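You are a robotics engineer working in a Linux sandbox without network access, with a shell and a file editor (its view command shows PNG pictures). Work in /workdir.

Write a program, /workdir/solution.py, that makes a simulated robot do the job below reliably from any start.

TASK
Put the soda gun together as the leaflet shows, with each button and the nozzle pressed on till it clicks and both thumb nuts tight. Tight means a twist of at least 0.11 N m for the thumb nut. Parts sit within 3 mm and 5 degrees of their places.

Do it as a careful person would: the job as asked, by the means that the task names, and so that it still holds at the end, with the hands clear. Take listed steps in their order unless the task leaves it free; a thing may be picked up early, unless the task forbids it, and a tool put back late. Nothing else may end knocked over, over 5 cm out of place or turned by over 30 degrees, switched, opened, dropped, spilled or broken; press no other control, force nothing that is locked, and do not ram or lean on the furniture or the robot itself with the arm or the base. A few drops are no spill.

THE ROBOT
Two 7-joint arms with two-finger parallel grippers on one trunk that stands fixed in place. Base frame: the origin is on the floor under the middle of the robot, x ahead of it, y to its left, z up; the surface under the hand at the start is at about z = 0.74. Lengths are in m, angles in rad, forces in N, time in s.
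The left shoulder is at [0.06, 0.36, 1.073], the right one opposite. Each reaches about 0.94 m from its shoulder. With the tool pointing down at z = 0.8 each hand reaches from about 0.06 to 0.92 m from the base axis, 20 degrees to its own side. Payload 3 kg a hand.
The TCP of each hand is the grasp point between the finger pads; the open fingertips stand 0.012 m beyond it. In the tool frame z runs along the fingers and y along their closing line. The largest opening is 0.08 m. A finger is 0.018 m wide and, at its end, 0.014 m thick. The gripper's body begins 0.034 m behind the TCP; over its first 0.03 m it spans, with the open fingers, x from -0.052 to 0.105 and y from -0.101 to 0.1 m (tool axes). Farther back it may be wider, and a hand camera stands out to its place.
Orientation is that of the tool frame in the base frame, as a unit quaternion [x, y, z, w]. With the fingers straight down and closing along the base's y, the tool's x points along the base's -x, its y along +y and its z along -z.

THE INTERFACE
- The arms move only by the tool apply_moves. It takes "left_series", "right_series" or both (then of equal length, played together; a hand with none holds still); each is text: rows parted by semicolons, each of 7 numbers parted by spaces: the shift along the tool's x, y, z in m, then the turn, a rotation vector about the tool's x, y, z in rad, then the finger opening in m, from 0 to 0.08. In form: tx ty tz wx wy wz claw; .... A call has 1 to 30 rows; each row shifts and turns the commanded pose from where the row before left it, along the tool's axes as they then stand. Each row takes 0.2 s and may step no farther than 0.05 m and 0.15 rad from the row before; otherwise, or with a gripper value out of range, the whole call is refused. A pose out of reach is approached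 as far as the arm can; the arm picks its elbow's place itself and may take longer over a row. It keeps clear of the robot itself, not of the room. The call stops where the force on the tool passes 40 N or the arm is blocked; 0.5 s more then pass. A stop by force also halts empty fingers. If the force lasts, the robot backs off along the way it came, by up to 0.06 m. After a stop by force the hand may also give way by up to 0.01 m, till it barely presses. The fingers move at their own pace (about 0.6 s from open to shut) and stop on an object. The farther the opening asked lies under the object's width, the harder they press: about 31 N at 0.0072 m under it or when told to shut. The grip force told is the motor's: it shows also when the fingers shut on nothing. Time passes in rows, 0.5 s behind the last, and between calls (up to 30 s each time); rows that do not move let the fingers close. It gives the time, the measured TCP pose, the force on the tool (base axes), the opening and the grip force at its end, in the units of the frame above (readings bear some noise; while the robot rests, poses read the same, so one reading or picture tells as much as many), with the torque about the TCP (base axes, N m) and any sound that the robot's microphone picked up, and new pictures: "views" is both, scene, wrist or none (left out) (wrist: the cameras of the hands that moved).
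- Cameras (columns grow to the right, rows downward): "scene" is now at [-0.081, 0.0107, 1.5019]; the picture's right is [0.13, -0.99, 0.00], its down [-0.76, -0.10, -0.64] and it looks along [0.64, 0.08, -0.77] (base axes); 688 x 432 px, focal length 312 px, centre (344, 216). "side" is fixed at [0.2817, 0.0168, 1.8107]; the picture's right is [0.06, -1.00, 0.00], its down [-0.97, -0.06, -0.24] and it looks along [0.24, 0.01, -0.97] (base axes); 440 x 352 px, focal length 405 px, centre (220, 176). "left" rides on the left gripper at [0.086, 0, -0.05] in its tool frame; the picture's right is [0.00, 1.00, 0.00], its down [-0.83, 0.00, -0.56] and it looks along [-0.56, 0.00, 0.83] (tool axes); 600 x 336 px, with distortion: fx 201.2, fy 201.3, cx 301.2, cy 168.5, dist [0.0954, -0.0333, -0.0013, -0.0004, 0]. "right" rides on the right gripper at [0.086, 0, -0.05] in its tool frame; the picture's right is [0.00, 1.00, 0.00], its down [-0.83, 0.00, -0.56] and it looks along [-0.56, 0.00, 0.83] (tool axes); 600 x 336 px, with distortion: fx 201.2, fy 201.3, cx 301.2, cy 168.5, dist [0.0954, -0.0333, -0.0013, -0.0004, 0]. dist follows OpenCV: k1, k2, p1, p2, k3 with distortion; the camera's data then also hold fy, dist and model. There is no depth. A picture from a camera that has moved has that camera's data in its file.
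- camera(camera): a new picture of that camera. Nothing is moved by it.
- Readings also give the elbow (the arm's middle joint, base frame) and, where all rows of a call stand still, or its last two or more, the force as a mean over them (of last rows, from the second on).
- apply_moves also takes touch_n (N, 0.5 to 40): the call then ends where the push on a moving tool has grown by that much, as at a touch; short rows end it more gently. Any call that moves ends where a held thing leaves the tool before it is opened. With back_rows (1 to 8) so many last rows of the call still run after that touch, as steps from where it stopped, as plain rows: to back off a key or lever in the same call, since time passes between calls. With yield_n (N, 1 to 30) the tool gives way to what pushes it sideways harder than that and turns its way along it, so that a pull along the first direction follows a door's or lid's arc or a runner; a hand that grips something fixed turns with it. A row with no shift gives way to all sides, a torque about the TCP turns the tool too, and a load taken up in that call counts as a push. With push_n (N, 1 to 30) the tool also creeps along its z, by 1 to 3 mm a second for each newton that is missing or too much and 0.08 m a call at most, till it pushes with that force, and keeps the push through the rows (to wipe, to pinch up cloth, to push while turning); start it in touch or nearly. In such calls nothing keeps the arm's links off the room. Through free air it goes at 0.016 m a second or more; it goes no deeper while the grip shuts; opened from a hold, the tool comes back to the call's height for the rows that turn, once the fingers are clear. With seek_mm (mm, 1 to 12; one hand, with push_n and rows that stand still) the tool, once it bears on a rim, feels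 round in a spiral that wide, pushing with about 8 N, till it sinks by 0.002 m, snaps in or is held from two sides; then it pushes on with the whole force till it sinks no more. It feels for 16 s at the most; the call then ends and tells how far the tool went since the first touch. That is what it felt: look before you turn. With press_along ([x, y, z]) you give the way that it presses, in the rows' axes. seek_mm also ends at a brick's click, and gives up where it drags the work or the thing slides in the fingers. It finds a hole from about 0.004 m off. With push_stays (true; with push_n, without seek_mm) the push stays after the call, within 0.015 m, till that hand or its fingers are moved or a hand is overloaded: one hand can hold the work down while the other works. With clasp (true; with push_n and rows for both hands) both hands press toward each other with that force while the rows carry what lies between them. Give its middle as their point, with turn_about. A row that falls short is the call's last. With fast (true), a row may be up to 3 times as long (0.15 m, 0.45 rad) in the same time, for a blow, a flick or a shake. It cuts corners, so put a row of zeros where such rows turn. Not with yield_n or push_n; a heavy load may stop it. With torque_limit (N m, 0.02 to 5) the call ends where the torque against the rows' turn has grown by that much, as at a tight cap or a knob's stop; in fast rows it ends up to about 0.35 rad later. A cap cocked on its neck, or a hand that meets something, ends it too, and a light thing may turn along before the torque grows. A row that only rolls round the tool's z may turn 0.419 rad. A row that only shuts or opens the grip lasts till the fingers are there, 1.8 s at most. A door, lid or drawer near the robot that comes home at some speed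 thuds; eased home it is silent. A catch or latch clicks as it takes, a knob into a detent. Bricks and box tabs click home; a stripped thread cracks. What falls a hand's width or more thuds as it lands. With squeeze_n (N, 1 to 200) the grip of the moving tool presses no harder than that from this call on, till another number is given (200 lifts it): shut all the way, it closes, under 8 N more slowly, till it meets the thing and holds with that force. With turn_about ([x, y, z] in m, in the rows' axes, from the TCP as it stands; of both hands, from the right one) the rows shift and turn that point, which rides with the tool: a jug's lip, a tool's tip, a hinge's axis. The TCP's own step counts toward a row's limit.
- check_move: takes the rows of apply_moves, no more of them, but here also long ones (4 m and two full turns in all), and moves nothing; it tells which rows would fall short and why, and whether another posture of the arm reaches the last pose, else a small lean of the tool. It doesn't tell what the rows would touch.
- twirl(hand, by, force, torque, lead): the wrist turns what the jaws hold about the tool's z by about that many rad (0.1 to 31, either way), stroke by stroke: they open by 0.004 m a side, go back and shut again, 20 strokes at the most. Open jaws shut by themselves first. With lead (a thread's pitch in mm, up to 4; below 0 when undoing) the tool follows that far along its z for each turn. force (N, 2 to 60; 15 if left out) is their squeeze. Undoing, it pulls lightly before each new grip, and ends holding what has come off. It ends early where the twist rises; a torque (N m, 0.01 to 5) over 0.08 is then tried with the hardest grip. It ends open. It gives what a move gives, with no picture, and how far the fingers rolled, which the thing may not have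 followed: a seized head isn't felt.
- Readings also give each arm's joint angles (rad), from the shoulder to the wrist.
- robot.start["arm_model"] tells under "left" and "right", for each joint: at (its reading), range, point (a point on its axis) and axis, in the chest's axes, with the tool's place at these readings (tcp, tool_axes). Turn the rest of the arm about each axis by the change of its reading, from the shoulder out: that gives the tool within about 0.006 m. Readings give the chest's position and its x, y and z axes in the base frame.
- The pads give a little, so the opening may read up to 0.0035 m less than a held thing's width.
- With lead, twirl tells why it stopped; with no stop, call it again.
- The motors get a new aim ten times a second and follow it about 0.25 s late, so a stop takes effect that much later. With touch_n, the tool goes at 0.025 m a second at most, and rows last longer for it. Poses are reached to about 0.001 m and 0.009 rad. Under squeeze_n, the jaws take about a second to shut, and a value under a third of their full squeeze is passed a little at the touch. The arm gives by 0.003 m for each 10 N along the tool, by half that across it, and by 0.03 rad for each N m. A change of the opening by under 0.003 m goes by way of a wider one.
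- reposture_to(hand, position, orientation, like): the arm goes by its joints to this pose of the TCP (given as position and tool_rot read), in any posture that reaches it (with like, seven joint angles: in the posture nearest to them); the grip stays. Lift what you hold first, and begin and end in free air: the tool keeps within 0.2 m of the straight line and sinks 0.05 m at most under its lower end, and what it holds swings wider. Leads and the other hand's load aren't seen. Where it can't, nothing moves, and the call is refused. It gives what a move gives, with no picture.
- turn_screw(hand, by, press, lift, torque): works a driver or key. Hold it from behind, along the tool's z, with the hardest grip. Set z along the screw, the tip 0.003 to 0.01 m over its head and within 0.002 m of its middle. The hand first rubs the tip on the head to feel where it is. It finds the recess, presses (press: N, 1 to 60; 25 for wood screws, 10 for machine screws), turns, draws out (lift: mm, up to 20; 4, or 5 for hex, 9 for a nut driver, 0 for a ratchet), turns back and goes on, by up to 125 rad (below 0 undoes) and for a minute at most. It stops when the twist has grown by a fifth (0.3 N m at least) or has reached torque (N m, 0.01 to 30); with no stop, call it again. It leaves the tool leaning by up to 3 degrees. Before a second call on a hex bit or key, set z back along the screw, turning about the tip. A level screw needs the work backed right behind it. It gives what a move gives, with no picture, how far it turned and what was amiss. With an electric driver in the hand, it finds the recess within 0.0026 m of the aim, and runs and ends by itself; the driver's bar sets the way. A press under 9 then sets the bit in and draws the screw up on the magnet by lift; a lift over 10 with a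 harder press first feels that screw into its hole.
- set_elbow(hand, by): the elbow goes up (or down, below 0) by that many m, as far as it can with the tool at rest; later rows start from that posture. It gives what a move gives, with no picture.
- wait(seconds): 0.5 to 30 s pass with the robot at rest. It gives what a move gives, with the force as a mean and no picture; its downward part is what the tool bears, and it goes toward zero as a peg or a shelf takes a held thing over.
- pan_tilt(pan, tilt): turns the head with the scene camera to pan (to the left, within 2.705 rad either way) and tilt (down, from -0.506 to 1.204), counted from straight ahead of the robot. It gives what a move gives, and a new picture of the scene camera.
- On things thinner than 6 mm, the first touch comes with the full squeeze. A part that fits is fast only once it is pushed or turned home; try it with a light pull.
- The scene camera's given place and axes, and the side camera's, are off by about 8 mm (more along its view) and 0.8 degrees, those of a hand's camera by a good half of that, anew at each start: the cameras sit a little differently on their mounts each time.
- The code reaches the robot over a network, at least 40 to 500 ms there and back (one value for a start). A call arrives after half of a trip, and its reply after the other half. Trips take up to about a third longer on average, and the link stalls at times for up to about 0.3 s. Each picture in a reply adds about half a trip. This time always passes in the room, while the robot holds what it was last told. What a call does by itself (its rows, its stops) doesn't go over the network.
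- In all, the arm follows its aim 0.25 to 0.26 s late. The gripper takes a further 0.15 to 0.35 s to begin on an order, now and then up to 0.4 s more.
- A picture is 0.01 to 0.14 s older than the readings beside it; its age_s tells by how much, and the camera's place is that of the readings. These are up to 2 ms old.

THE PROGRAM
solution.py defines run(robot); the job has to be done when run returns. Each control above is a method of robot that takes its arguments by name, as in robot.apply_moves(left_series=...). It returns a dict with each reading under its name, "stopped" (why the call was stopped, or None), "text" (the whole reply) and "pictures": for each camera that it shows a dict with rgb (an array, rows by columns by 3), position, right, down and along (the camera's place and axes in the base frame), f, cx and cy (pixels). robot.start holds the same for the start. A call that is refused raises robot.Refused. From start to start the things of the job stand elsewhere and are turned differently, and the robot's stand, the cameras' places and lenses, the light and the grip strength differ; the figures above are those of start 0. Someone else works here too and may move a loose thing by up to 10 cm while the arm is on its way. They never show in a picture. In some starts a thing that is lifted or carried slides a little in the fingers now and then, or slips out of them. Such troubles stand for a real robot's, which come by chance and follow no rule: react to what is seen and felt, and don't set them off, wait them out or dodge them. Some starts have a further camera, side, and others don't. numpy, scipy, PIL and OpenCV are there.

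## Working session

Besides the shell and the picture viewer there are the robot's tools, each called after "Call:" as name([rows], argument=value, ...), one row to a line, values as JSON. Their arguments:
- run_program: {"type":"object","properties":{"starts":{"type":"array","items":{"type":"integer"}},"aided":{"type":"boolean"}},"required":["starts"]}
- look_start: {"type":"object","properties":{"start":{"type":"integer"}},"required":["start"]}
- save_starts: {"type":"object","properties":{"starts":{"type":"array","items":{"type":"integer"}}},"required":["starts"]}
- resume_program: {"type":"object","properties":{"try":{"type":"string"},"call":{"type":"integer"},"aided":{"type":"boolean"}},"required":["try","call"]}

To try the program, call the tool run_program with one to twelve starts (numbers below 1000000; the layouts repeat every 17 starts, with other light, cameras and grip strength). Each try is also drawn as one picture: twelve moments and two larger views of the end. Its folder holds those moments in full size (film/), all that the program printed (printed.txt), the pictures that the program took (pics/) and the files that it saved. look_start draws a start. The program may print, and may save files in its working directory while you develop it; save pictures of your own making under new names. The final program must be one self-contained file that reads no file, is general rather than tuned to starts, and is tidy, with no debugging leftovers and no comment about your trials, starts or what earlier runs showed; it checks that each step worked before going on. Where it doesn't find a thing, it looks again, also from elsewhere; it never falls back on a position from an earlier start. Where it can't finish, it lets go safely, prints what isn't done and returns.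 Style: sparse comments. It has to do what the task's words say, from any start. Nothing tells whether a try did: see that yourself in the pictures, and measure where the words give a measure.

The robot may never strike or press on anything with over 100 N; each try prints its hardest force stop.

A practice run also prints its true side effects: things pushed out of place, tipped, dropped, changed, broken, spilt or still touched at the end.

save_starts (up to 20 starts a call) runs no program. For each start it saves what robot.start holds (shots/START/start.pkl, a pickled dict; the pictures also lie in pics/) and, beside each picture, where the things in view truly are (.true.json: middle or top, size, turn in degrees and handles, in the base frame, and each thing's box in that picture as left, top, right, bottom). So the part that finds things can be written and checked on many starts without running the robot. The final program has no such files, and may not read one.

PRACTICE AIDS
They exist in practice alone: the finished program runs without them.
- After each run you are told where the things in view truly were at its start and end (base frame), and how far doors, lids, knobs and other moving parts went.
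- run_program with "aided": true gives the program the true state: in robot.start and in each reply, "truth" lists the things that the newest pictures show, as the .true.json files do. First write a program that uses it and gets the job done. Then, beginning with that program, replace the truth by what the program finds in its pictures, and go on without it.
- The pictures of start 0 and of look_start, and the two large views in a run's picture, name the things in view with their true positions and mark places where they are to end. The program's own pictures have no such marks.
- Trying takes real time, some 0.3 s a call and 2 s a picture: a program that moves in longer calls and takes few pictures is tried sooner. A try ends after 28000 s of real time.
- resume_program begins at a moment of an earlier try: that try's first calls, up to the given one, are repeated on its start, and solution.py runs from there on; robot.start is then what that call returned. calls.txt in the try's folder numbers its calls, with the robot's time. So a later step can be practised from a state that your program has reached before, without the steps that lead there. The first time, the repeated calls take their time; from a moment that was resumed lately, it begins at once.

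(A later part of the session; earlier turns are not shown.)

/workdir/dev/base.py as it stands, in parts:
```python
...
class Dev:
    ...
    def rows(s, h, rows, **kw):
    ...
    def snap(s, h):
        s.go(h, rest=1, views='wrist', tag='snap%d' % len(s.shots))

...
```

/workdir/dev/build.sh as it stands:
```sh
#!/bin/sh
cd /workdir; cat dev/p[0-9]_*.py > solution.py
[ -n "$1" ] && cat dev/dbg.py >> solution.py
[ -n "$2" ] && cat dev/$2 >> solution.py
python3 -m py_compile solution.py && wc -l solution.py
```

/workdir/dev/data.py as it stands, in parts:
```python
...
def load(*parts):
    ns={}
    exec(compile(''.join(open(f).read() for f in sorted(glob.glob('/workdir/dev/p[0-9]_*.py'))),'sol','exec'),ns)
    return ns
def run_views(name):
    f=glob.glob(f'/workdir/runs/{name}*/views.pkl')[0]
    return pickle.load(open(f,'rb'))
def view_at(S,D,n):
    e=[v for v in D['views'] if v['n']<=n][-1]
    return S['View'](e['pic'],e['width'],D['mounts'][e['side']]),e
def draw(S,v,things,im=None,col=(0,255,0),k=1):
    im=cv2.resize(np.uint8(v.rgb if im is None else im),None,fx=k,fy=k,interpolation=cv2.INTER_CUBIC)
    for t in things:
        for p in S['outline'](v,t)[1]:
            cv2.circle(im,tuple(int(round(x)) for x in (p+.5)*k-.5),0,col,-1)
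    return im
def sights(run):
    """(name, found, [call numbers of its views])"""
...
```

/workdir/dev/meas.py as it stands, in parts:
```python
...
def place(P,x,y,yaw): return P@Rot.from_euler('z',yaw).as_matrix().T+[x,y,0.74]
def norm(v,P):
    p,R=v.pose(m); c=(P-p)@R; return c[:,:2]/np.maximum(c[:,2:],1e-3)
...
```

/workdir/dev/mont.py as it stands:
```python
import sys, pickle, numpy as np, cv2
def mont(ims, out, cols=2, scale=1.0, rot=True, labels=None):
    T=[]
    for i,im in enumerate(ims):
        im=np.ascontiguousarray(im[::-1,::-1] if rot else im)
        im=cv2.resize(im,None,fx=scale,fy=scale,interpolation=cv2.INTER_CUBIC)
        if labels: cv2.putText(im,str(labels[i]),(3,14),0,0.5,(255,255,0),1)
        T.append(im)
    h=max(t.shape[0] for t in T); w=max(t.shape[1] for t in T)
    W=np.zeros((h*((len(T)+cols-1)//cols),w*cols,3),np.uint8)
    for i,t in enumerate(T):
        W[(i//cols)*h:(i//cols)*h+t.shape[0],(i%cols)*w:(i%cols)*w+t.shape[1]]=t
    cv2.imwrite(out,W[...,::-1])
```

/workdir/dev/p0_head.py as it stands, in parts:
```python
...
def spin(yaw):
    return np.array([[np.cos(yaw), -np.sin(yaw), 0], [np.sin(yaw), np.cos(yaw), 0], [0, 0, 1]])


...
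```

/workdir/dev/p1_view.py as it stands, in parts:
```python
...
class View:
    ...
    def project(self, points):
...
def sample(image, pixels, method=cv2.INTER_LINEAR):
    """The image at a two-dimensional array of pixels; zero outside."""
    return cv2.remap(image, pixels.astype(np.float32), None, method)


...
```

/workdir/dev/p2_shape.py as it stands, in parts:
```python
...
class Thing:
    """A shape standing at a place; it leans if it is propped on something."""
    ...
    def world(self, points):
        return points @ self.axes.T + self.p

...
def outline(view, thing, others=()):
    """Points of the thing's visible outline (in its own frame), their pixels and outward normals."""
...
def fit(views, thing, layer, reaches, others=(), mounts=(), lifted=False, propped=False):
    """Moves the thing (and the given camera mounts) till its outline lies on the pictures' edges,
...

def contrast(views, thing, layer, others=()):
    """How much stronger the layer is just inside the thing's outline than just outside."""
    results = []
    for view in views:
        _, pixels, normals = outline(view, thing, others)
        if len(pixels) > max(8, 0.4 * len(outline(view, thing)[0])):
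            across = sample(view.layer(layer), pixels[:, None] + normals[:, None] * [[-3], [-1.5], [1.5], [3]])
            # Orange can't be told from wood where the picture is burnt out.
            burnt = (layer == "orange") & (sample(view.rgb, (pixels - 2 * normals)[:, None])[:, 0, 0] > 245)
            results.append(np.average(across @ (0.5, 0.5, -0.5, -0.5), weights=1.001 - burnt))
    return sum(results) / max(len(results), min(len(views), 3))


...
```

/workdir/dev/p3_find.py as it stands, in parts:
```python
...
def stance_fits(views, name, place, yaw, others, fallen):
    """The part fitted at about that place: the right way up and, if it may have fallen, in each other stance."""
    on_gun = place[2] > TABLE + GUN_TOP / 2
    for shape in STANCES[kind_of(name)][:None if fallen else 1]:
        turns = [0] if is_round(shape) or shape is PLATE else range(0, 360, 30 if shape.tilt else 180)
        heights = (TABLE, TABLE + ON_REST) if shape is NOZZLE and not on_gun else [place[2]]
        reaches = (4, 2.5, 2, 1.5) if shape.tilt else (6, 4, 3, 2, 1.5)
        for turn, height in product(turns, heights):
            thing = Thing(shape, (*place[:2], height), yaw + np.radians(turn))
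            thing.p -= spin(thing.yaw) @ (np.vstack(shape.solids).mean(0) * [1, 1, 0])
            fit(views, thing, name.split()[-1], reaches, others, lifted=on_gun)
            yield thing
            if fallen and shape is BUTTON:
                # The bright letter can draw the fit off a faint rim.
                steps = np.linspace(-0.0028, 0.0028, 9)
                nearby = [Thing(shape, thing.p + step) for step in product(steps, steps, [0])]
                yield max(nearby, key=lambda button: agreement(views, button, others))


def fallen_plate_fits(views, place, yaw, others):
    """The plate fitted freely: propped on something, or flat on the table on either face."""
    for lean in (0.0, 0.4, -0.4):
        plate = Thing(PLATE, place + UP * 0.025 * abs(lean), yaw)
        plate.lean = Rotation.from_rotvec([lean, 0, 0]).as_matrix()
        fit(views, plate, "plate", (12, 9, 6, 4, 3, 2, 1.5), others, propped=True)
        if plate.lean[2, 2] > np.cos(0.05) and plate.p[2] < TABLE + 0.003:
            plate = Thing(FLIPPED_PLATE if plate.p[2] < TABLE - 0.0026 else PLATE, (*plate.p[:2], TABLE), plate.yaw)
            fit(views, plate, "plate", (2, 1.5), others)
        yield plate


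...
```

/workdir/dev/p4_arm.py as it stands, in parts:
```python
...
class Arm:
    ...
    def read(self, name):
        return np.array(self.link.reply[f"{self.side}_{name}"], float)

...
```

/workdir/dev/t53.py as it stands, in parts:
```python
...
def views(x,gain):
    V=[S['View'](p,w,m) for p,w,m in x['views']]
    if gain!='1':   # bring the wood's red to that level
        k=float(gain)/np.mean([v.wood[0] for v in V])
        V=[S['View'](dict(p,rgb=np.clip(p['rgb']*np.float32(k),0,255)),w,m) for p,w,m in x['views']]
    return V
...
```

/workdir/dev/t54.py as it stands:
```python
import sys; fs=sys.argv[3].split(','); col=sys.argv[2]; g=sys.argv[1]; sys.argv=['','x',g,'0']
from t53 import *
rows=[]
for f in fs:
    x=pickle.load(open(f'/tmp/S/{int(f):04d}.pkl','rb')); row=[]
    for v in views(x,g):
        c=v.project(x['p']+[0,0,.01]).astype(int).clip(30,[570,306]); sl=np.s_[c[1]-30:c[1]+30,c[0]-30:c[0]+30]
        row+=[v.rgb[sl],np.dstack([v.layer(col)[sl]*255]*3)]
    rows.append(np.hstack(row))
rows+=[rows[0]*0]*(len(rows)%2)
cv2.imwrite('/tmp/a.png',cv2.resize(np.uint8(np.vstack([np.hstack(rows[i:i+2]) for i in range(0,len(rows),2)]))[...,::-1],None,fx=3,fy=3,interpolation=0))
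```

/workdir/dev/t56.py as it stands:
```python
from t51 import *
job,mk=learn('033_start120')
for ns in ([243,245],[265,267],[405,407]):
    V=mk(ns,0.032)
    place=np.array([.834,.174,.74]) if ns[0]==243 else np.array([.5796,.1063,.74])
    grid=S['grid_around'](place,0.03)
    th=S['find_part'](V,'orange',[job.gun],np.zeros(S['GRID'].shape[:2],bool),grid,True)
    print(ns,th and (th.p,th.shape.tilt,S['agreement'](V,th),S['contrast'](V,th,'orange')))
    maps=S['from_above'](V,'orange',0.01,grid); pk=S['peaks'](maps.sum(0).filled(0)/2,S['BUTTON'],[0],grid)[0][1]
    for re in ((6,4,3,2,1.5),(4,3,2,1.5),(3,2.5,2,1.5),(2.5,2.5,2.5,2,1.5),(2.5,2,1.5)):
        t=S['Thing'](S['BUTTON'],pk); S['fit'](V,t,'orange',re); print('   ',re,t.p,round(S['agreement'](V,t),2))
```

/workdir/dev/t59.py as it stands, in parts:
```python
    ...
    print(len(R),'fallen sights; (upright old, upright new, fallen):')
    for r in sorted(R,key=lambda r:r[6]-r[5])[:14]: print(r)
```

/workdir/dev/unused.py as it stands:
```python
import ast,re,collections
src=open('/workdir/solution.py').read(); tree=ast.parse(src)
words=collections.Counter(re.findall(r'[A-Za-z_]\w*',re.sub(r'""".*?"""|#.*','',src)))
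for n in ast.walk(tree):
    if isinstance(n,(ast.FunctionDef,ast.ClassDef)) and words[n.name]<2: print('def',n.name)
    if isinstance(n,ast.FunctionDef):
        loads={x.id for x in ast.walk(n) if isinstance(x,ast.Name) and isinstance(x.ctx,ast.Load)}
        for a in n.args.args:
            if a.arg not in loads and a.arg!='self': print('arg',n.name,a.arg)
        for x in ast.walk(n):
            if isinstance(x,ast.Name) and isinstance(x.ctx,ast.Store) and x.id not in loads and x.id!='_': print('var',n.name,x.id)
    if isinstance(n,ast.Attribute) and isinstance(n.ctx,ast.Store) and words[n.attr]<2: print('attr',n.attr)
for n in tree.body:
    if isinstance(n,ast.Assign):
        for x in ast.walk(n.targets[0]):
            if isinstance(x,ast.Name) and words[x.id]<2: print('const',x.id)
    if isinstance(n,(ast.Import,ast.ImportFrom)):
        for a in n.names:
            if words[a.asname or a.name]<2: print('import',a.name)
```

```bash
cd /workdir/dev && sed -i 's/\[:14\]: print(r)/[:60]:\n        if r[0]!="027_start23": print(r)/' t59.py && grep -n -E "orange" ../runs/026_start71/log.txt | cut -c1-190; grep -n -E "<< sight|>> sight|truth white" ../runs/027_start23/log.txt | cut -c1-120 | sed -n 1,60p | grep -A1 -E "white" | head -30; cat > t60.py <<'E'
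from data import *
S=load(); rows=[]
for run,name,k in (('026_start71','orange',1),('027_start23','white',-3),('031_start29','white',-1)):
    D=run_views(run); L=[s for s in sights(run) if s[0]==name and s[1]]
    import re
    P=[];cur=None
    for l in open(f'/workdir/runs/{run}/log.txt'):
        if l.startswith('>> sight'): cur=l[9:].strip()
        m=re.match(r'<< sight True (\[.*\]) yaw (\S+) tilt (\S+)',l)
        if m and cur==name: P.append((np.array(eval(m[1]))/1000+[0,0,.74],float(m[2]),m[3]))
    i=[j for j,p in enumerate(P) if p[2]=='96'][-1 if k<0 else 0]; p,yaw,_=P[i]; row=[]
    for n in L[i][2]:
        v,e=view_at(S,D,n); c=v.project(p+[0,0,.01]).astype(int).clip(40,[560,296])*4
        row.append(draw(S,v,[S['Thing'](S['STANCES']['button'][1],p,np.radians(yaw))],col=(0,0,255),k=4)[c[1]-160:c[1]+160,c[0]-160:c[0]+160])
    rows.append(np.vstack(row))
cv2.imwrite('/tmp/a.png',np.hstack(rows)[...,::-1])
E
python3 t60.py; python3 t59.py
```

```text
45:<< learn gun [782.7, 19.1, 740.0] 89.98 mounts [[0.6, 1.5, -3.9, 0.5, 4.2, -0.7, -4.2], [-4.8, 3.1, 6.5, -1.3, 9.2, 4.9, -89.5]]{'nozzle': [761.3, 241.8], 'plate': [576.5, -21.8], 'red': 
201:>> plan_for orange
202:<< plan_for orange cost 0.26 left (0.0, 0.0169, 0.1, 0.0, 0.0) take [732.3, 153.1, 16.9] 6.07 put [769.4, -6.5, 84.4] 5.50 direct True
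203:>> sight orange
210:>> approach orange
216:<< approach orange False
217:>> plan_for orange
218:<< plan_for orange cost 0.26 left (0.0, 0.0169, 0.1, 0.0, 0.0) take [732.4, 153.3, 16.9] 6.00 put [769.4, -6.5, 84.4] 5.50 direct True
219:>> sight orange
226:>> plan_for orange
227:<< plan_for orange cost 0.38 left (0.0, 0.014, 0.0, 0.0, 0.0) take [710.9, 212.8, 14.0] 4.27 put [450.0, 0.0, 14.0] 4.71 direct False
228:>> sight orange
236:>> plan_for orange
237:<< plan_for orange cost 0.22 left (0.0, 0.0169, 0.1, 0.0, 0.0) take [709.5, 209.4, 16.9] 0.38 put [769.4, -6.5, 84.4] 5.50 direct True
238:>> sight orange
244:>> approach orange
251:<< approach orange True
252:>> grasp orange
11:   truth white button [0.503, 0.197, 0.748] tilt 0 yaw 42.0
60:>> sight red
--
350:>> sight white
357:<< sight True [503.0, 196.2, 0.0] yaw -4 tilt 0
382:   truth white button [0.453, -0.055, 0.748] tilt 0 yaw -21.0
402:>> sight white
410:<< sight True [452.8, -55.4, 0.0] yaw -1 tilt 0
433:   truth white button [0.625, -0.065, 0.814] tilt 95 yaw -74.0
454:>> sight white
461:<< sight False 
488:>> sight white
500:<< sight False 
525:>> sight white
537:<< sight False 
584:>> sight white
591:<< sight True [622.0, -67.5, 66.6] yaw -152 tilt 96
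601:>> sight white
607:   truth white button [0.608, -0.068, 0.814] tilt 180 yaw 170.0
612:<< sight True [608.1, -68.1, 66.1] yaw 0 tilt 180
615:>> sight white
622:<< sight True [608.6, -68.0, 66.1] yaw 2 tilt 180
645:>> sight white
651:   truth white button [0.513, 0.001, 0.748] tilt 95 yaw -30.0
654:<< sight True [515.0, 2.8, 0.0] yaw 48 tilt 96
657:>> sight white
666:<< sight True [516.0, 3.2, -0.0] yaw 47 tilt 96
687:>> sight white
691:   truth white button [0.507, -0.005, 0.748] tilt 95 yaw -28.0
694:<< sight True [510.0, -2.6, 0.0] yaw 51 tilt 96
139 fallen sights; (upright old, upright new, fallen):
('026_start71', 'orange', '96', [], 0.38, 0.59, 0.4)
('031_start29', 'white', '96', [130], 0.29, 0.35, 0.3)
('024_start53', 'yellow', '96', [], 0.38, 0.43, 0.43)
('031_start33', 'white', '96', [95], 0.32, 0.34, 0.35)
('031_start33', 'green', '96', [95], 0.48, 0.48, 0.5)
('027_start26', 'orange', '96', [95], 0.34, 0.4, 0.45)
('027_start26', 'orange', '96', [95], 0.3, 0.38, 0.44)
('031_start29', 'red', '96', [95], 0.48, 0.5, 0.56)
('031_start29', 'yellow', '96', [95], 0.33, 0.36, 0.43)
('031_start29', 'orange', '96', [95], 0.36, 0.42, 0.49)
('027_start21', 'green', '96', [95], 0.3, 0.4, 0.49)
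('031_start27', 'red', '96', [95], 0.38, 0.39, 0.49)
('027_start21', 'green', '96', [96], 0.31, 0.36, 0.46)
('031_start18', 'yellow', '96', [95], 0.33, 0.4, 0.51)
('031_start27', 'red', '96', [95], 0.37, 0.4, 0.51)
('031_start29', 'yellow', '96', [95], 0.31, 0.36, 0.47)
('027_start21', 'green', '96', [96], 0.32, 0.35, 0.46)
('031_start18', 'white', '96', [95], 0.4, 0.41, 0.52)
('031_start18', 'white', '180', [], 0.38, 0.41, 0.52)
('031_start18', 'white', '96', [95], 0.44, 0.44, 0.55)
('031_start27', 'red', '96', [95], 0.45, 0.45, 0.57)
('027_start26', 'orange', '96', [95], 0.39, 0.39, 0.51)
('031_start18', 'white', '96', [95], 0.39, 0.4, 0.52)
('027_start26', 'orange', '96', [95], 0.35, 0.42, 0.54)
('031_start27', 'blue', '96', [95], 0.38, 0.42, 0.54)
('031_start27', 'white', '96', [95], 0.4, 0.42, 0.54)
('027_start21', 'green', '96', [95], 0.28, 0.36, 0.49)
('027_start26', 'orange', '96', [95], 0.3, 0.39, 0.52)
('031_start21', 'orange', '96', [95], 0.35, 0.4, 0.53)
('031_start29', 'orange', '96', [95], 0.35, 0.39, 0.52)
('024_start53', 'yellow', '96', [], 0.33, 0.39, 0.53)
('027_start26', 'orange', '96', [95], 0.29, 0.37, 0.51)
('027_start26', 'orange', '96', [95], 0.35, 0.41, 0.55)
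('027_start17', 'orange', '96', [95], 0.33, 0.36, 0.51)
('031_start21', 'blue', '96', [95], 0.44, 0.48, 0.63)
('031_start27', 'red', '96', [95], 0.37, 0.41, 0.57)
('031_start29', 'orange', '96', [95], 0.36, 0.41, 0.58)
```

View /tmp/a.png

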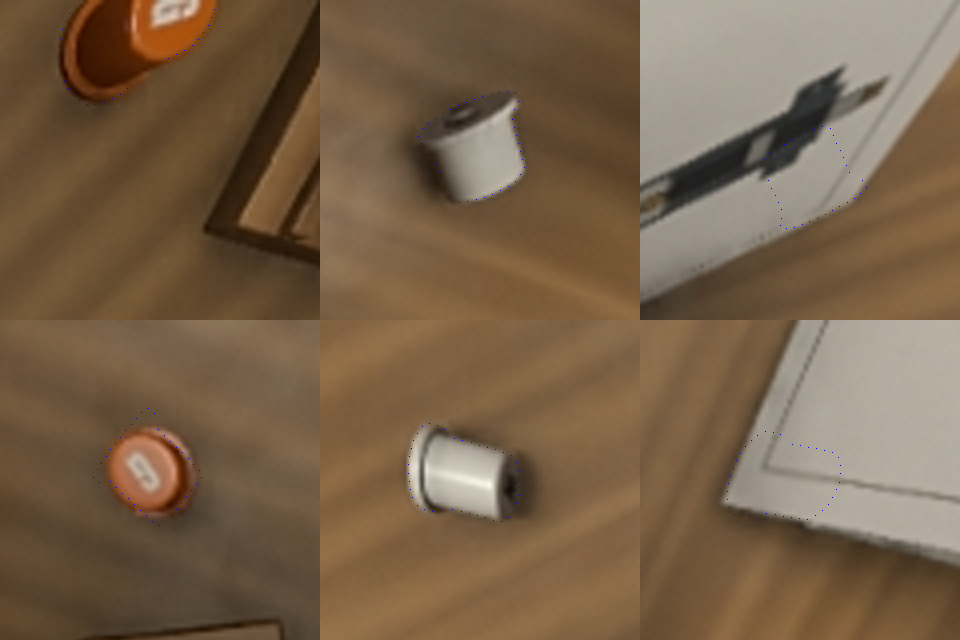

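```bash
cd /workdir/dev && cat > t61.py <<'E'
from data import *
import re
S=load(); run='027_start23'; name='white'
D=run_views(run); L=[s for s in sights(run) if s[0]==name and s[1]]
P=[];cur=None
for l in open(f'/workdir/runs/{run}/log.txt'):
    if l.startswith('>> sight'): cur=l[9:].strip()
    m=re.match(r'<< sight True (\[.*\]) yaw (\S+) tilt (\S+)',l)
    if m and cur==name: P.append((np.array(eval(m[1]))/1000+[0,0,.74],float(m[2]),m[3]))
print(D['mounts']); rows=[]
for i in (5,7,len(P)-3):
    p,yaw,_=P[i]; V=[view_at(S,D,n) for n in L[i][2]]; vs=[v for v,e in V]
    print(p,yaw,[(t['centre'],t['tilt'],t['yaw']) for t in V[-1][1]['truth'] if t['name']=='white button'])
    F=sorted(((S['agreement'](vs,t),t) for t in S['stance_fits'](vs,name,p.copy(),0.0,[],True)),key=lambda a:-a[0])
    print([(round(float(a),2),round(np.degrees(t.shape.tilt)),round(np.degrees(S['wrap'](t.yaw)))) for a,t in F])
    t=[t for a,t in F if t.shape.tilt][0]; row=[]
    for v in vs:
        c=v.project(p+[0,0,.01]).astype(int).clip(24,[576,312])*8
        im=cv2.resize(np.uint8(v.rgb),None,fx=8,fy=8,interpolation=cv2.INTER_CUBIC)
        for q in S['outline'](v,t)[1]: cv2.circle(im,tuple(int(round(x)) for x in (q+.5)*8-.5),2,(0,0,255),-1)
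        row.append(im[c[1]-192:c[1]+192,c[0]-192:c[0]+192])
    rows.append(np.vstack(row))
cv2.imwrite('/tmp/a.png',np.hstack(rows)[...,::-1])
E
python3 t61.py
```

```text
{'right': array([-0.0001,  0.0013, -0.0079, -0.0047, -0.0043,  0.0072,  0.0295]), 'left': array([-0.0023,  0.0011, -0.0003, -0.0007, -0.0097,  0.0039, -0.0394])}
[0.515  0.0028 0.74  ] 48.0 [([0.513, 0.001, 0.748], 95, -30.0)]
[(0.52, 96, 48), (0.35, 96, 37), (0.34, 96, -122), (0.33, 96, 144), (0.33, 96, 66), (0.33, 96, -123), (0.33, 96, -136), (0.32, 0, 0), (0.29, 180, 4), (0.29, 96, -43), (0.29, 96, -44), (0.28, 96, 149), (0.28, 0, 15), (0.27, 96, -174), (0.24, 96, 10)]
[ 0.51   -0.0026  0.74  ] 51.0 [([0.507, -0.005, 0.748], 95, -28.0)]
[(0.57, 96, 52), (0.44, 96, -136), (0.43, 96, -136), (0.39, 96, 54), (0.39, 96, 140), (0.36, 0, 0), (0.33, 96, -49), (0.33, 96, 47), (0.32, 0, -8), (0.29, 96, -115), (0.27, 96, -39), (0.26, 180, -5), (0.25, 96, 135), (0.25, 96, 161), (0.23, 96, 11)]
[0.5141 0.0032 0.74  ] 50.0 [([0.511, 0.001, 0.748], 95, -37.0)]
[(0.39, 96, 140), (0.35, 0, 0), (0.33, 96, -134), (0.32, 96, -134), (0.31, 96, -40), (0.29, 96, 170), (0.29, 96, -42), (0.29, 96, 61), (0.28, 96, 53), (0.28, 96, 142), (0.28, 96, 56), (0.28, 0, -4), (0.25, 96, -107), (0.23, 96, -11), (0.2, 180, -6)]
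```

View /tmp/a.png

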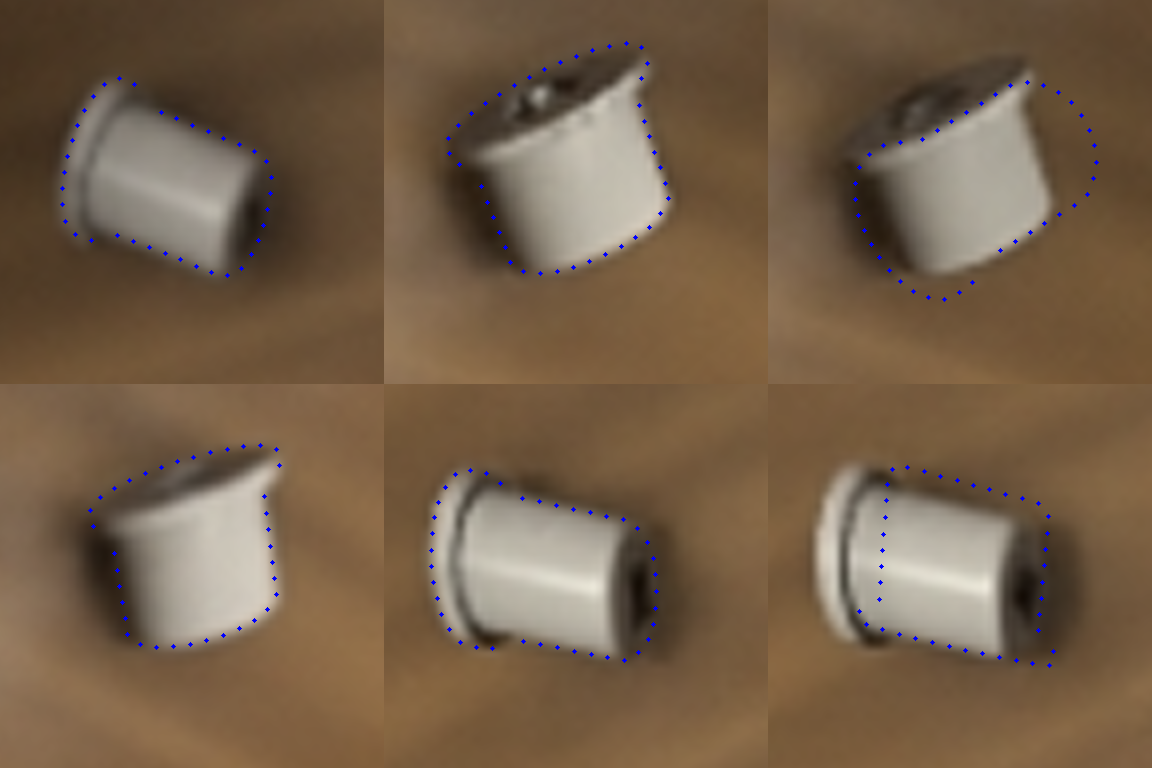

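```bash
cd /workdir/dev && cp old/v33/p3_find.py p3_find.py && python3 - <<'E'
p='p2_shape.py'; s=open(p).read()
old='''def contrast(views'''
new='''def snap(views, thing, others):
    """Shifts the thing by a few mm to where its outline meets the most edges, whatever their colour."""
    steps = np.linspace(-0.005, 0.005, 15)
    shifts = np.array(list(product(steps, steps, [0])))
    marks = np.zeros(len(shifts))
    for view in views:
        points, _, normals = outline(view, thing, others)
        if len(points) > 5:
            pixels = view.project(thing.world(points) + shifts[:, None])
            slope = np.linalg.norm(np.subtract(*(sample(view.rgb, pixels + k * normals) for k in (0.7, -0.7))), axis=2)
            marks += (slope / (slope + 20)).sum(1)
    thing.p += shifts[marks.argmax()]


def contrast(views'''
open(p,'w').write(s.replace(old,new,1))
p='p3_find.py'; s=open(p).read()
old=s[s.index("        for turn, height in product(turns, heights):"):s.index("def fallen_plate_fits")]
new='''        for turn, height, by_colour in product(turns, heights, (True, False)[:1 + fallen]):
            thing = Thing(shape, (*place[:2], height), yaw + np.radians(turn))
            thing.p -= spin(thing.yaw) @ (np.vstack(shape.solids).mean(0) * [1, 1, 0])
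            if not by_colour:
                snap(views, thing, others)
            fit(views, thing, name.split()[-1], reaches if by_colour else (2, 1.5, 1.5), others, lifted=on_gun)
            yield thing


'''
open(p,'w').write(s.replace(old,new))
E
python3 t56.py | grep -v '^   '
cat > t62.py <<'E'
# set of close views of small parts with known tilt -> /tmp/T
from data import *
import re,os
os.makedirs('/tmp/T',exist_ok=True); k=0
for d in sorted(glob.glob('/workdir/runs/02[79]_*')+glob.glob('/workdir/runs/031_*')):
    try: D=pickle.load(open(d+'/views.pkl','rb'))
    except Exception: continue
    V={v['n']:v for v in D['views']}; cur=None
    for l in open(d+'/log.txt'):
        if l.startswith('>> sight'): cur=dict(run=d[-11:],name=l[9:].strip(),ns=[])
        elif cur and "'views'" in l: cur['ns'].append(int(l.split()[0][1:]))
        elif cur and l.startswith('<< sight'):
            m=re.match(r'<< sight True (\[.*\]) yaw (\S+) tilt (\S+)',l)
            if m and cur['name'] not in('plate','nozzle'):
                p=np.array(eval(m[1]))/1000+[0,0,.74]; col=cur['name'].split()[-1]
                tr=[t for n in cur['ns'] for t in V[n].get('truth') or [] if col in t['name'] and 'dasher' not in t['name'] and np.hypot(*(np.array(t['centre'])-p)[:2])<.012]
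                if tr and p[2]<.745 and (tr[-1]['tilt']>20 or k%4==0):
                    cur.update(p=p,yaw=np.radians(float(m[2])),tilt=tr[-1]['tilt'],gun=D['gun'],views=[(V[n]['pic'],V[n]['width'],D['mounts'][V[n]['side']]) for n in cur['ns']])
                    pickle.dump(cur,open(f'/tmp/T/{k:04d}.pkl','wb'))
                k+=1
            cur=None
        elif l.startswith('!!'): cur=None
E
python3 t62.py; ls /tmp/T | wc -l
cat > t63.py <<'E'
import os; os.environ['OMP_NUM_THREADS']=os.environ['OPENBLAS_NUM_THREADS']='1'
from data import *
import time,collections
from multiprocessing import Pool
cv2.setNumThreads(1)
if sys.argv[1]=='old': S={}; exec(''.join(open(f).read() for f in sorted(glob.glob('/workdir/dev/old/v33/p[0-9]_*.py'))),S)
else: S=load()
def one(f):
    x=pickle.load(open(f,'rb')); V=[S['View'](*v) for v in x['views']]; oth=[S['Thing'](S['GUN'],*x['gun'])]; t0=time.process_time()
    off=np.random.RandomState(int(f[-8:-4])).uniform(-.002,.002,3)*[1,1,0]
    th=S['find_part'](V,x['name'],oth,np.zeros(S['GRID'].shape[:2],bool),S['grid_around'](x['p']+off,.03),True)
    return dict(f=f[-8:-4],run=x['run'],name=x['name'],true=x['tilt'],t=th and round(np.degrees(th.shape.tilt)),yaw=th and np.degrees(th.yaw),p=th and th.p,mark=th and S['agreement'](V,th,oth),cpu=time.process_time()-t0)
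if __name__=='__main__':
    R=Pool(2).map(one,sorted(glob.glob('/tmp/T/*.pkl')),4); pickle.dump(R,open(f'/tmp/t_{sys.argv[1]}.pkl','wb'))
    print(len(R),'cpu',np.mean([r['cpu'] for r in R]).round(2),'mark',np.percentile([r['mark'] or 0 for r in R],[2,10,25,50]).round(2))
    for r in R:
        if r['t'] is None or abs(r['t']-r['true'])>14: print('  ',r['f'],r['run'],r['name'],r['true'],r['t'],r['mark'] and round(r['mark'],2))
E
time python3 t63.py old; time python3 t63.py new
```

```text
[243, 245] (array([0.8333, 0.1741, 0.74  ]), 0.0, np.float64(0.577499660748132), np.float64(0.8421977957098488))
[265, 267] (array([0.5795, 0.1065, 0.74  ]), 0.0, np.float64(0.39874076896757077), np.float64(0.7413328192725827))
[405, 407] (array([0.5795, 0.1071, 0.74  ]), 0.0, np.float64(0.4217708935474631), np.float64(0.7730079290593805))
244
244 cpu 0.89 mark [0.4  0.49 0.56 0.62]
   0095 027_start21 rear nut 90 62 0.43
   0097 027_start21 rear nut 90 62 0.42
   0098 027_start21 rear nut 90 62 0.4
   0394 031_start29 front nut 62 0 0.29
244 cpu 1.62 mark [0.41 0.5  0.56 0.62]
   0095 027_start21 rear nut 90 62 0.43
   0097 027_start21 rear nut 90 62 0.42
   0098 027_start21 rear nut 90 62 0.4
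real	1m54.561s
user	3m41.724s
sys	0m1.057s

real	3m25.983s
user	6m39.534s
sys	0m0.760s
```

```bash
cd /workdir/dev && python3 - <<'E'
import pickle,numpy as np
O,N=[pickle.load(open(f'/tmp/t_{k}.pkl','rb')) for k in('old','new')]
for o,n in zip(O,N):
    dy=abs((o['yaw']-n['yaw']+180)%360-180) if o['t'] in(62,90,96) else 0
    if dy>10 or np.linalg.norm(o['p']-n['p'])>.001: print(o['f'],o['name'],o['true'],round(dy),round(1000*np.linalg.norm(o['p']-n['p']),1),round(o['mark'],2),round(n['mark'],2))
E
time python3 t53.py d 1 1 nozzle,nut,orange,white; python3 t53.py c 220 1 orange
```

```text
wood [ 93. 109. 133. 168. 200.]
nozzle  n56 lost 0 bad 5 mark [0.38 0.48 0.57] con [0.53 0.65 0.71] err [0.05 2.52] ['0060', '0127', '0152', '0166', '0192']
nut     n143 lost 0 bad 1 mark [0.31 0.35 0.51] con [0.24 0.55 0.75] err [0.06 0.48] ['0070']
orange  n65 lost 0 bad 1 mark [0.41 0.45 0.52] con [0.72 0.76 0.82] err [0.05 0.35] ['0248']
white   n62 lost 0 bad 0 mark [0.47 0.52 0.64] con [0.46 0.84 0.91] err [0.05 0.28] []
wood [212. 213. 217. 219. 219.]
orange  n65 lost 0 bad 2 mark [0.33 0.35 0.46] con [0.68 0.7  0.82] err [0.45 1.13] ['0117', '0248']
real	4m45.923s
user	9m21.888s
sys	0m0.695s
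```

```bash
cd /workdir/dev && python3 - <<'E'
import pickle
for tag,fs in (('d',('0070','0248')),('c',('0117',))):
    for r in pickle.load(open(f'/tmp/r_{tag}.pkl','rb')):
        if r['f'] in fs: print({k:(round(float(v),2) if k in('err','mark','con','wood') else v) for k,v in r.items()})
E
grep -n -E "sight True|plan_for .*nut|!!" ../runs/$(python3 -c "import pickle;print(pickle.load(open('/tmp/S/0070.pkl','rb'))['run'])")/log.txt | tail -14 | cut -c1-170; python3 -c "
import pickle;x=pickle.load(open('/tmp/S/0070.pkl','rb'));print(x['name'],x['p'],x['tilt'])"; python3 t54.py 1 nut 70,70; for f in p[0-9]_*.py; do diff old/v33/$f $f; done
```

```text
{'f': '0070', 'run': '020_start47', 'col': 'nut', 'wood': 178.58, 'tilt': 0.0, 'found': True, 'err': 5.35, 't': 180, 'mark': 0.51, 'con': 0.38}
{'f': '0248', 'run': '026_start71', 'col': 'orange', 'wood': 105.34, 'tilt': 96.0, 'found': True, 'err': 3.68, 't': 0, 'mark': 0.49, 'con': 0.82}
{'f': '0117', 'run': '024_start53', 'col': 'orange', 'wood': 213.1, 'tilt': 0.0, 'found': True, 'err': 3.69, 't': 96, 'mark': 0.43, 'con': 0.69}
185:<< sight True [744.1, 52.9, 0.0] yaw -1 tilt 0
216:<< sight True [798.1, -173.3, 0.0] yaw -4 tilt 0
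243:<< sight True [594.9, 1.6, 0.0] yaw -0 tilt 0
271:<< sight True [513.6, -247.8, 0.0] yaw 121 tilt 0
296:>> plan_for front nut
297:<< plan_for front nut cost 0.12 right (0.0, 0.0195, 0.0, 0.0, 0.0) take [657.0, 32.9, 19.5] 1.31 put [732.0, -74.9, 94.5] 6.98 direct True
306:<< sight True [657.0, 33.2, 0.0] yaw 9 tilt 0
329:>> plan_for rear nut
330:<< plan_for rear nut cost 0.76 right (0.0, 0.0261, -0.4, 0.0, 0.0) take [685.9, -78.0, 26.1] 3.15 put [598.7, 1.8, 26.1] 7.50 direct False
337:<< sight True [687.8, -77.1, 0.0] yaw 26 tilt 0
356:>> plan_for rear nut
357:<< plan_for rear nut cost 0.11 right (0.0, 0.0195, 0.0, 0.0, 0.0) take [598.0, 0.0, 19.5] 6.81 put [732.0, -184.9, 94.5] 6.81 direct True
366:<< sight True [597.8, -0.3, -0.0] yaw -5 tilt 0
403:<< sight True [764.1, 123.5, 9.3] yaw 110 tilt 0
rear nut [ 0.6878 -0.0771  0.74  ] 0.0
200a201,214
> def snap(views, thing, others):
>     """Shifts the thing by a few mm to where its outline meets the most edges, whatever their colour."""
>     steps = np.linspace(-0.005, 0.005, 15)
>     shifts = np.array(list(product(steps, steps, [0])))
>     marks = np.zeros(len(shifts))
>     for view in views:
>         points, _, normals = outline(view, thing, others)
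>         if len(points) > 5:
>             pixels = view.project(thing.world(points) + shifts[:, None])
>             slope = np.linalg.norm(np.subtract(*(sample(view.rgb, pixels + k * normals) for k in (0.7, -0.7))), axis=2)
>             marks += (slope / (slope + 20)).sum(1)
>     thing.p += shifts[marks.argmax()]
> 
> 
208c222,224
<             results.append(across[:, :2].mean() - across[:, 2:].mean())
---
>             # Orange can't be told from wood where the picture is burnt out.
>             burnt = (layer == "orange") & (sample(view.rgb, (pixels - 2 * normals)[:, None])[:, 0, 0] > 245)
>             results.append(np.average(across @ (0.5, 0.5, -0.5, -0.5), weights=1.001 - burnt))
95c95
<         for turn, height in product(turns, heights):
---
>         for turn, height, by_colour in product(turns, heights, (True, False)[:1 + fallen]):
98c98,100
<             fit(views, thing, name.split()[-1], reaches, others, lifted=on_gun)
---
>             if not by_colour:
>                 snap(views, thing, others)
>             fit(views, thing, name.split()[-1], reaches if by_colour else (2, 1.5, 1.5), others, lifted=on_gun)
```

View /tmp/a.png

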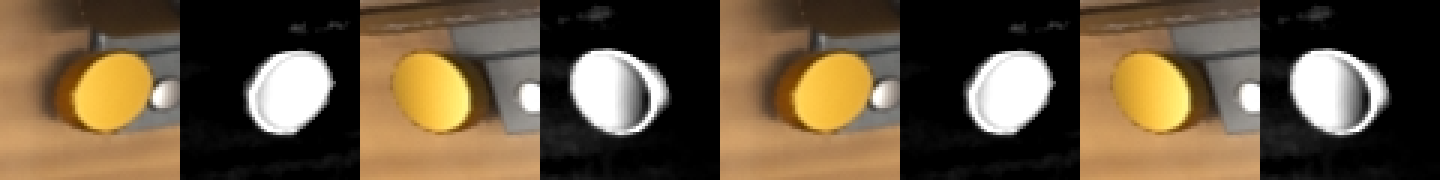

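```bash
cd /workdir/dev && cat > t64.py <<'E'
from data import *
N=load(); O={}; exec(''.join(open(f).read() for f in sorted(glob.glob('/workdir/dev/old/v33/p[0-9]_*.py'))),O)
x=pickle.load(open('/tmp/S/0070.pkl','rb'))
for k,S in (('old',O),('new',N)):
    V=[S['View'](*v) for v in x['views']]; oth=[S['Thing'](S['GUN'],*x['gun'])]
    for seed in (70,1,2,3):
        off=np.random.RandomState(seed).uniform(-.002,.002,3)*[1,1,0]
        for fallen in (False,True):
            th=S['find_part'](V,x['name'],oth,np.zeros(S['GRID'].shape[:2],bool),S['grid_around'](x['p']+off,.03),fallen)
            print(k,seed,fallen,th.p,round(np.degrees(th.shape.tilt)),round(S['agreement'](V,th,oth),2))
E
python3 t64.py
```

```text
old 70 False [ 0.6879 -0.0774  0.74  ] 0 0.35
old 70 True [ 0.6868 -0.0824  0.74  ] 180 0.5
old 1 False [ 0.6879 -0.0774  0.74  ] 0 0.37
old 1 True [ 0.6868 -0.0824  0.74  ] 180 0.5
old 2 False [ 0.6879 -0.0774  0.74  ] 0 0.35
old 2 True [ 0.6868 -0.0824  0.74  ] 180 0.51
old 3 False [ 0.6879 -0.0774  0.74  ] 0 0.35
old 3 True [ 0.6868 -0.0824  0.74  ] 180 0.51
new 70 False [ 0.6879 -0.0774  0.74  ] 0 0.35
new 70 True [ 0.6868 -0.0823  0.74  ] 180 0.51
new 1 False [ 0.6879 -0.0774  0.74  ] 0 0.37
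new 1 True [ 0.6868 -0.0825  0.74  ] 180 0.52
new 2 False [ 0.6879 -0.0774  0.74  ] 0 0.35
new 2 True [ 0.6868 -0.0824  0.74  ] 180 0.52
new 3 False [ 0.6879 -0.0774  0.74  ] 0 0.35
new 3 True [ 0.6868 -0.0823  0.74  ] 180 0.52
```

```bash
cd /workdir && sh dev/build.sh && awk 'length>120 {print FILENAME": "FNR}' solution.py; python3 dev/unused.py; sed -n '/^def stance_fits/,/^def fallen_plate/p' solution.py; cd dev && python3 t26.py 032_start98 | tail -3
```

```text
1331 solution.py
def run
def mount_button
def mount_plate
def mount_nut
def mount_nozzle
def stance_fits(views, name, place, yaw, others, fallen):
    """The part fitted at about that place: the right way up and, if it may have fallen, in each other stance."""
    on_gun = place[2] > TABLE + GUN_TOP / 2
    for shape in STANCES[kind_of(name)][:None if fallen else 1]:
        turns = [0] if is_round(shape) or shape is PLATE else range(0, 360, 30 if shape.tilt else 180)
        heights = (TABLE, TABLE + ON_REST) if shape is NOZZLE and not on_gun else [place[2]]
        reaches = (4, 2.5, 2, 1.5) if shape.tilt else (6, 4, 3, 2, 1.5)
        for turn, height, by_colour in product(turns, heights, (True, False)[:1 + fallen]):
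            thing = Thing(shape, (*place[:2], height), yaw + np.radians(turn))
            thing.p -= spin(thing.yaw) @ (np.vstack(shape.solids).mean(0) * [1, 1, 0])
            if not by_colour:
                snap(views, thing, others)
            fit(views, thing, name.split()[-1], reaches if by_colour else (2, 1.5, 1.5), others, lifted=on_gun)
            yield thing


def fallen_plate_fits(views, place, yaw, others):
learn (214, 248) 22.3
[ 732.69 -130.4   740.  ] 89.99 {'nozzle': [764.6, 124.1], 'plate': [514.3, -248.4], 'red': [409.4, 43.2], 'green': [507.0, 44.7], 'blue': [484.9, -67.4], 'yellow': [807.1, -35.7], 'white': [745.5, 52.5], 'orange': [798.8, -174.4], 'front nut': [657.8, 32.6], 'rear nut': [688.7, -78.1]} 4103.149200120262
plan (214, 248) 0.3
```

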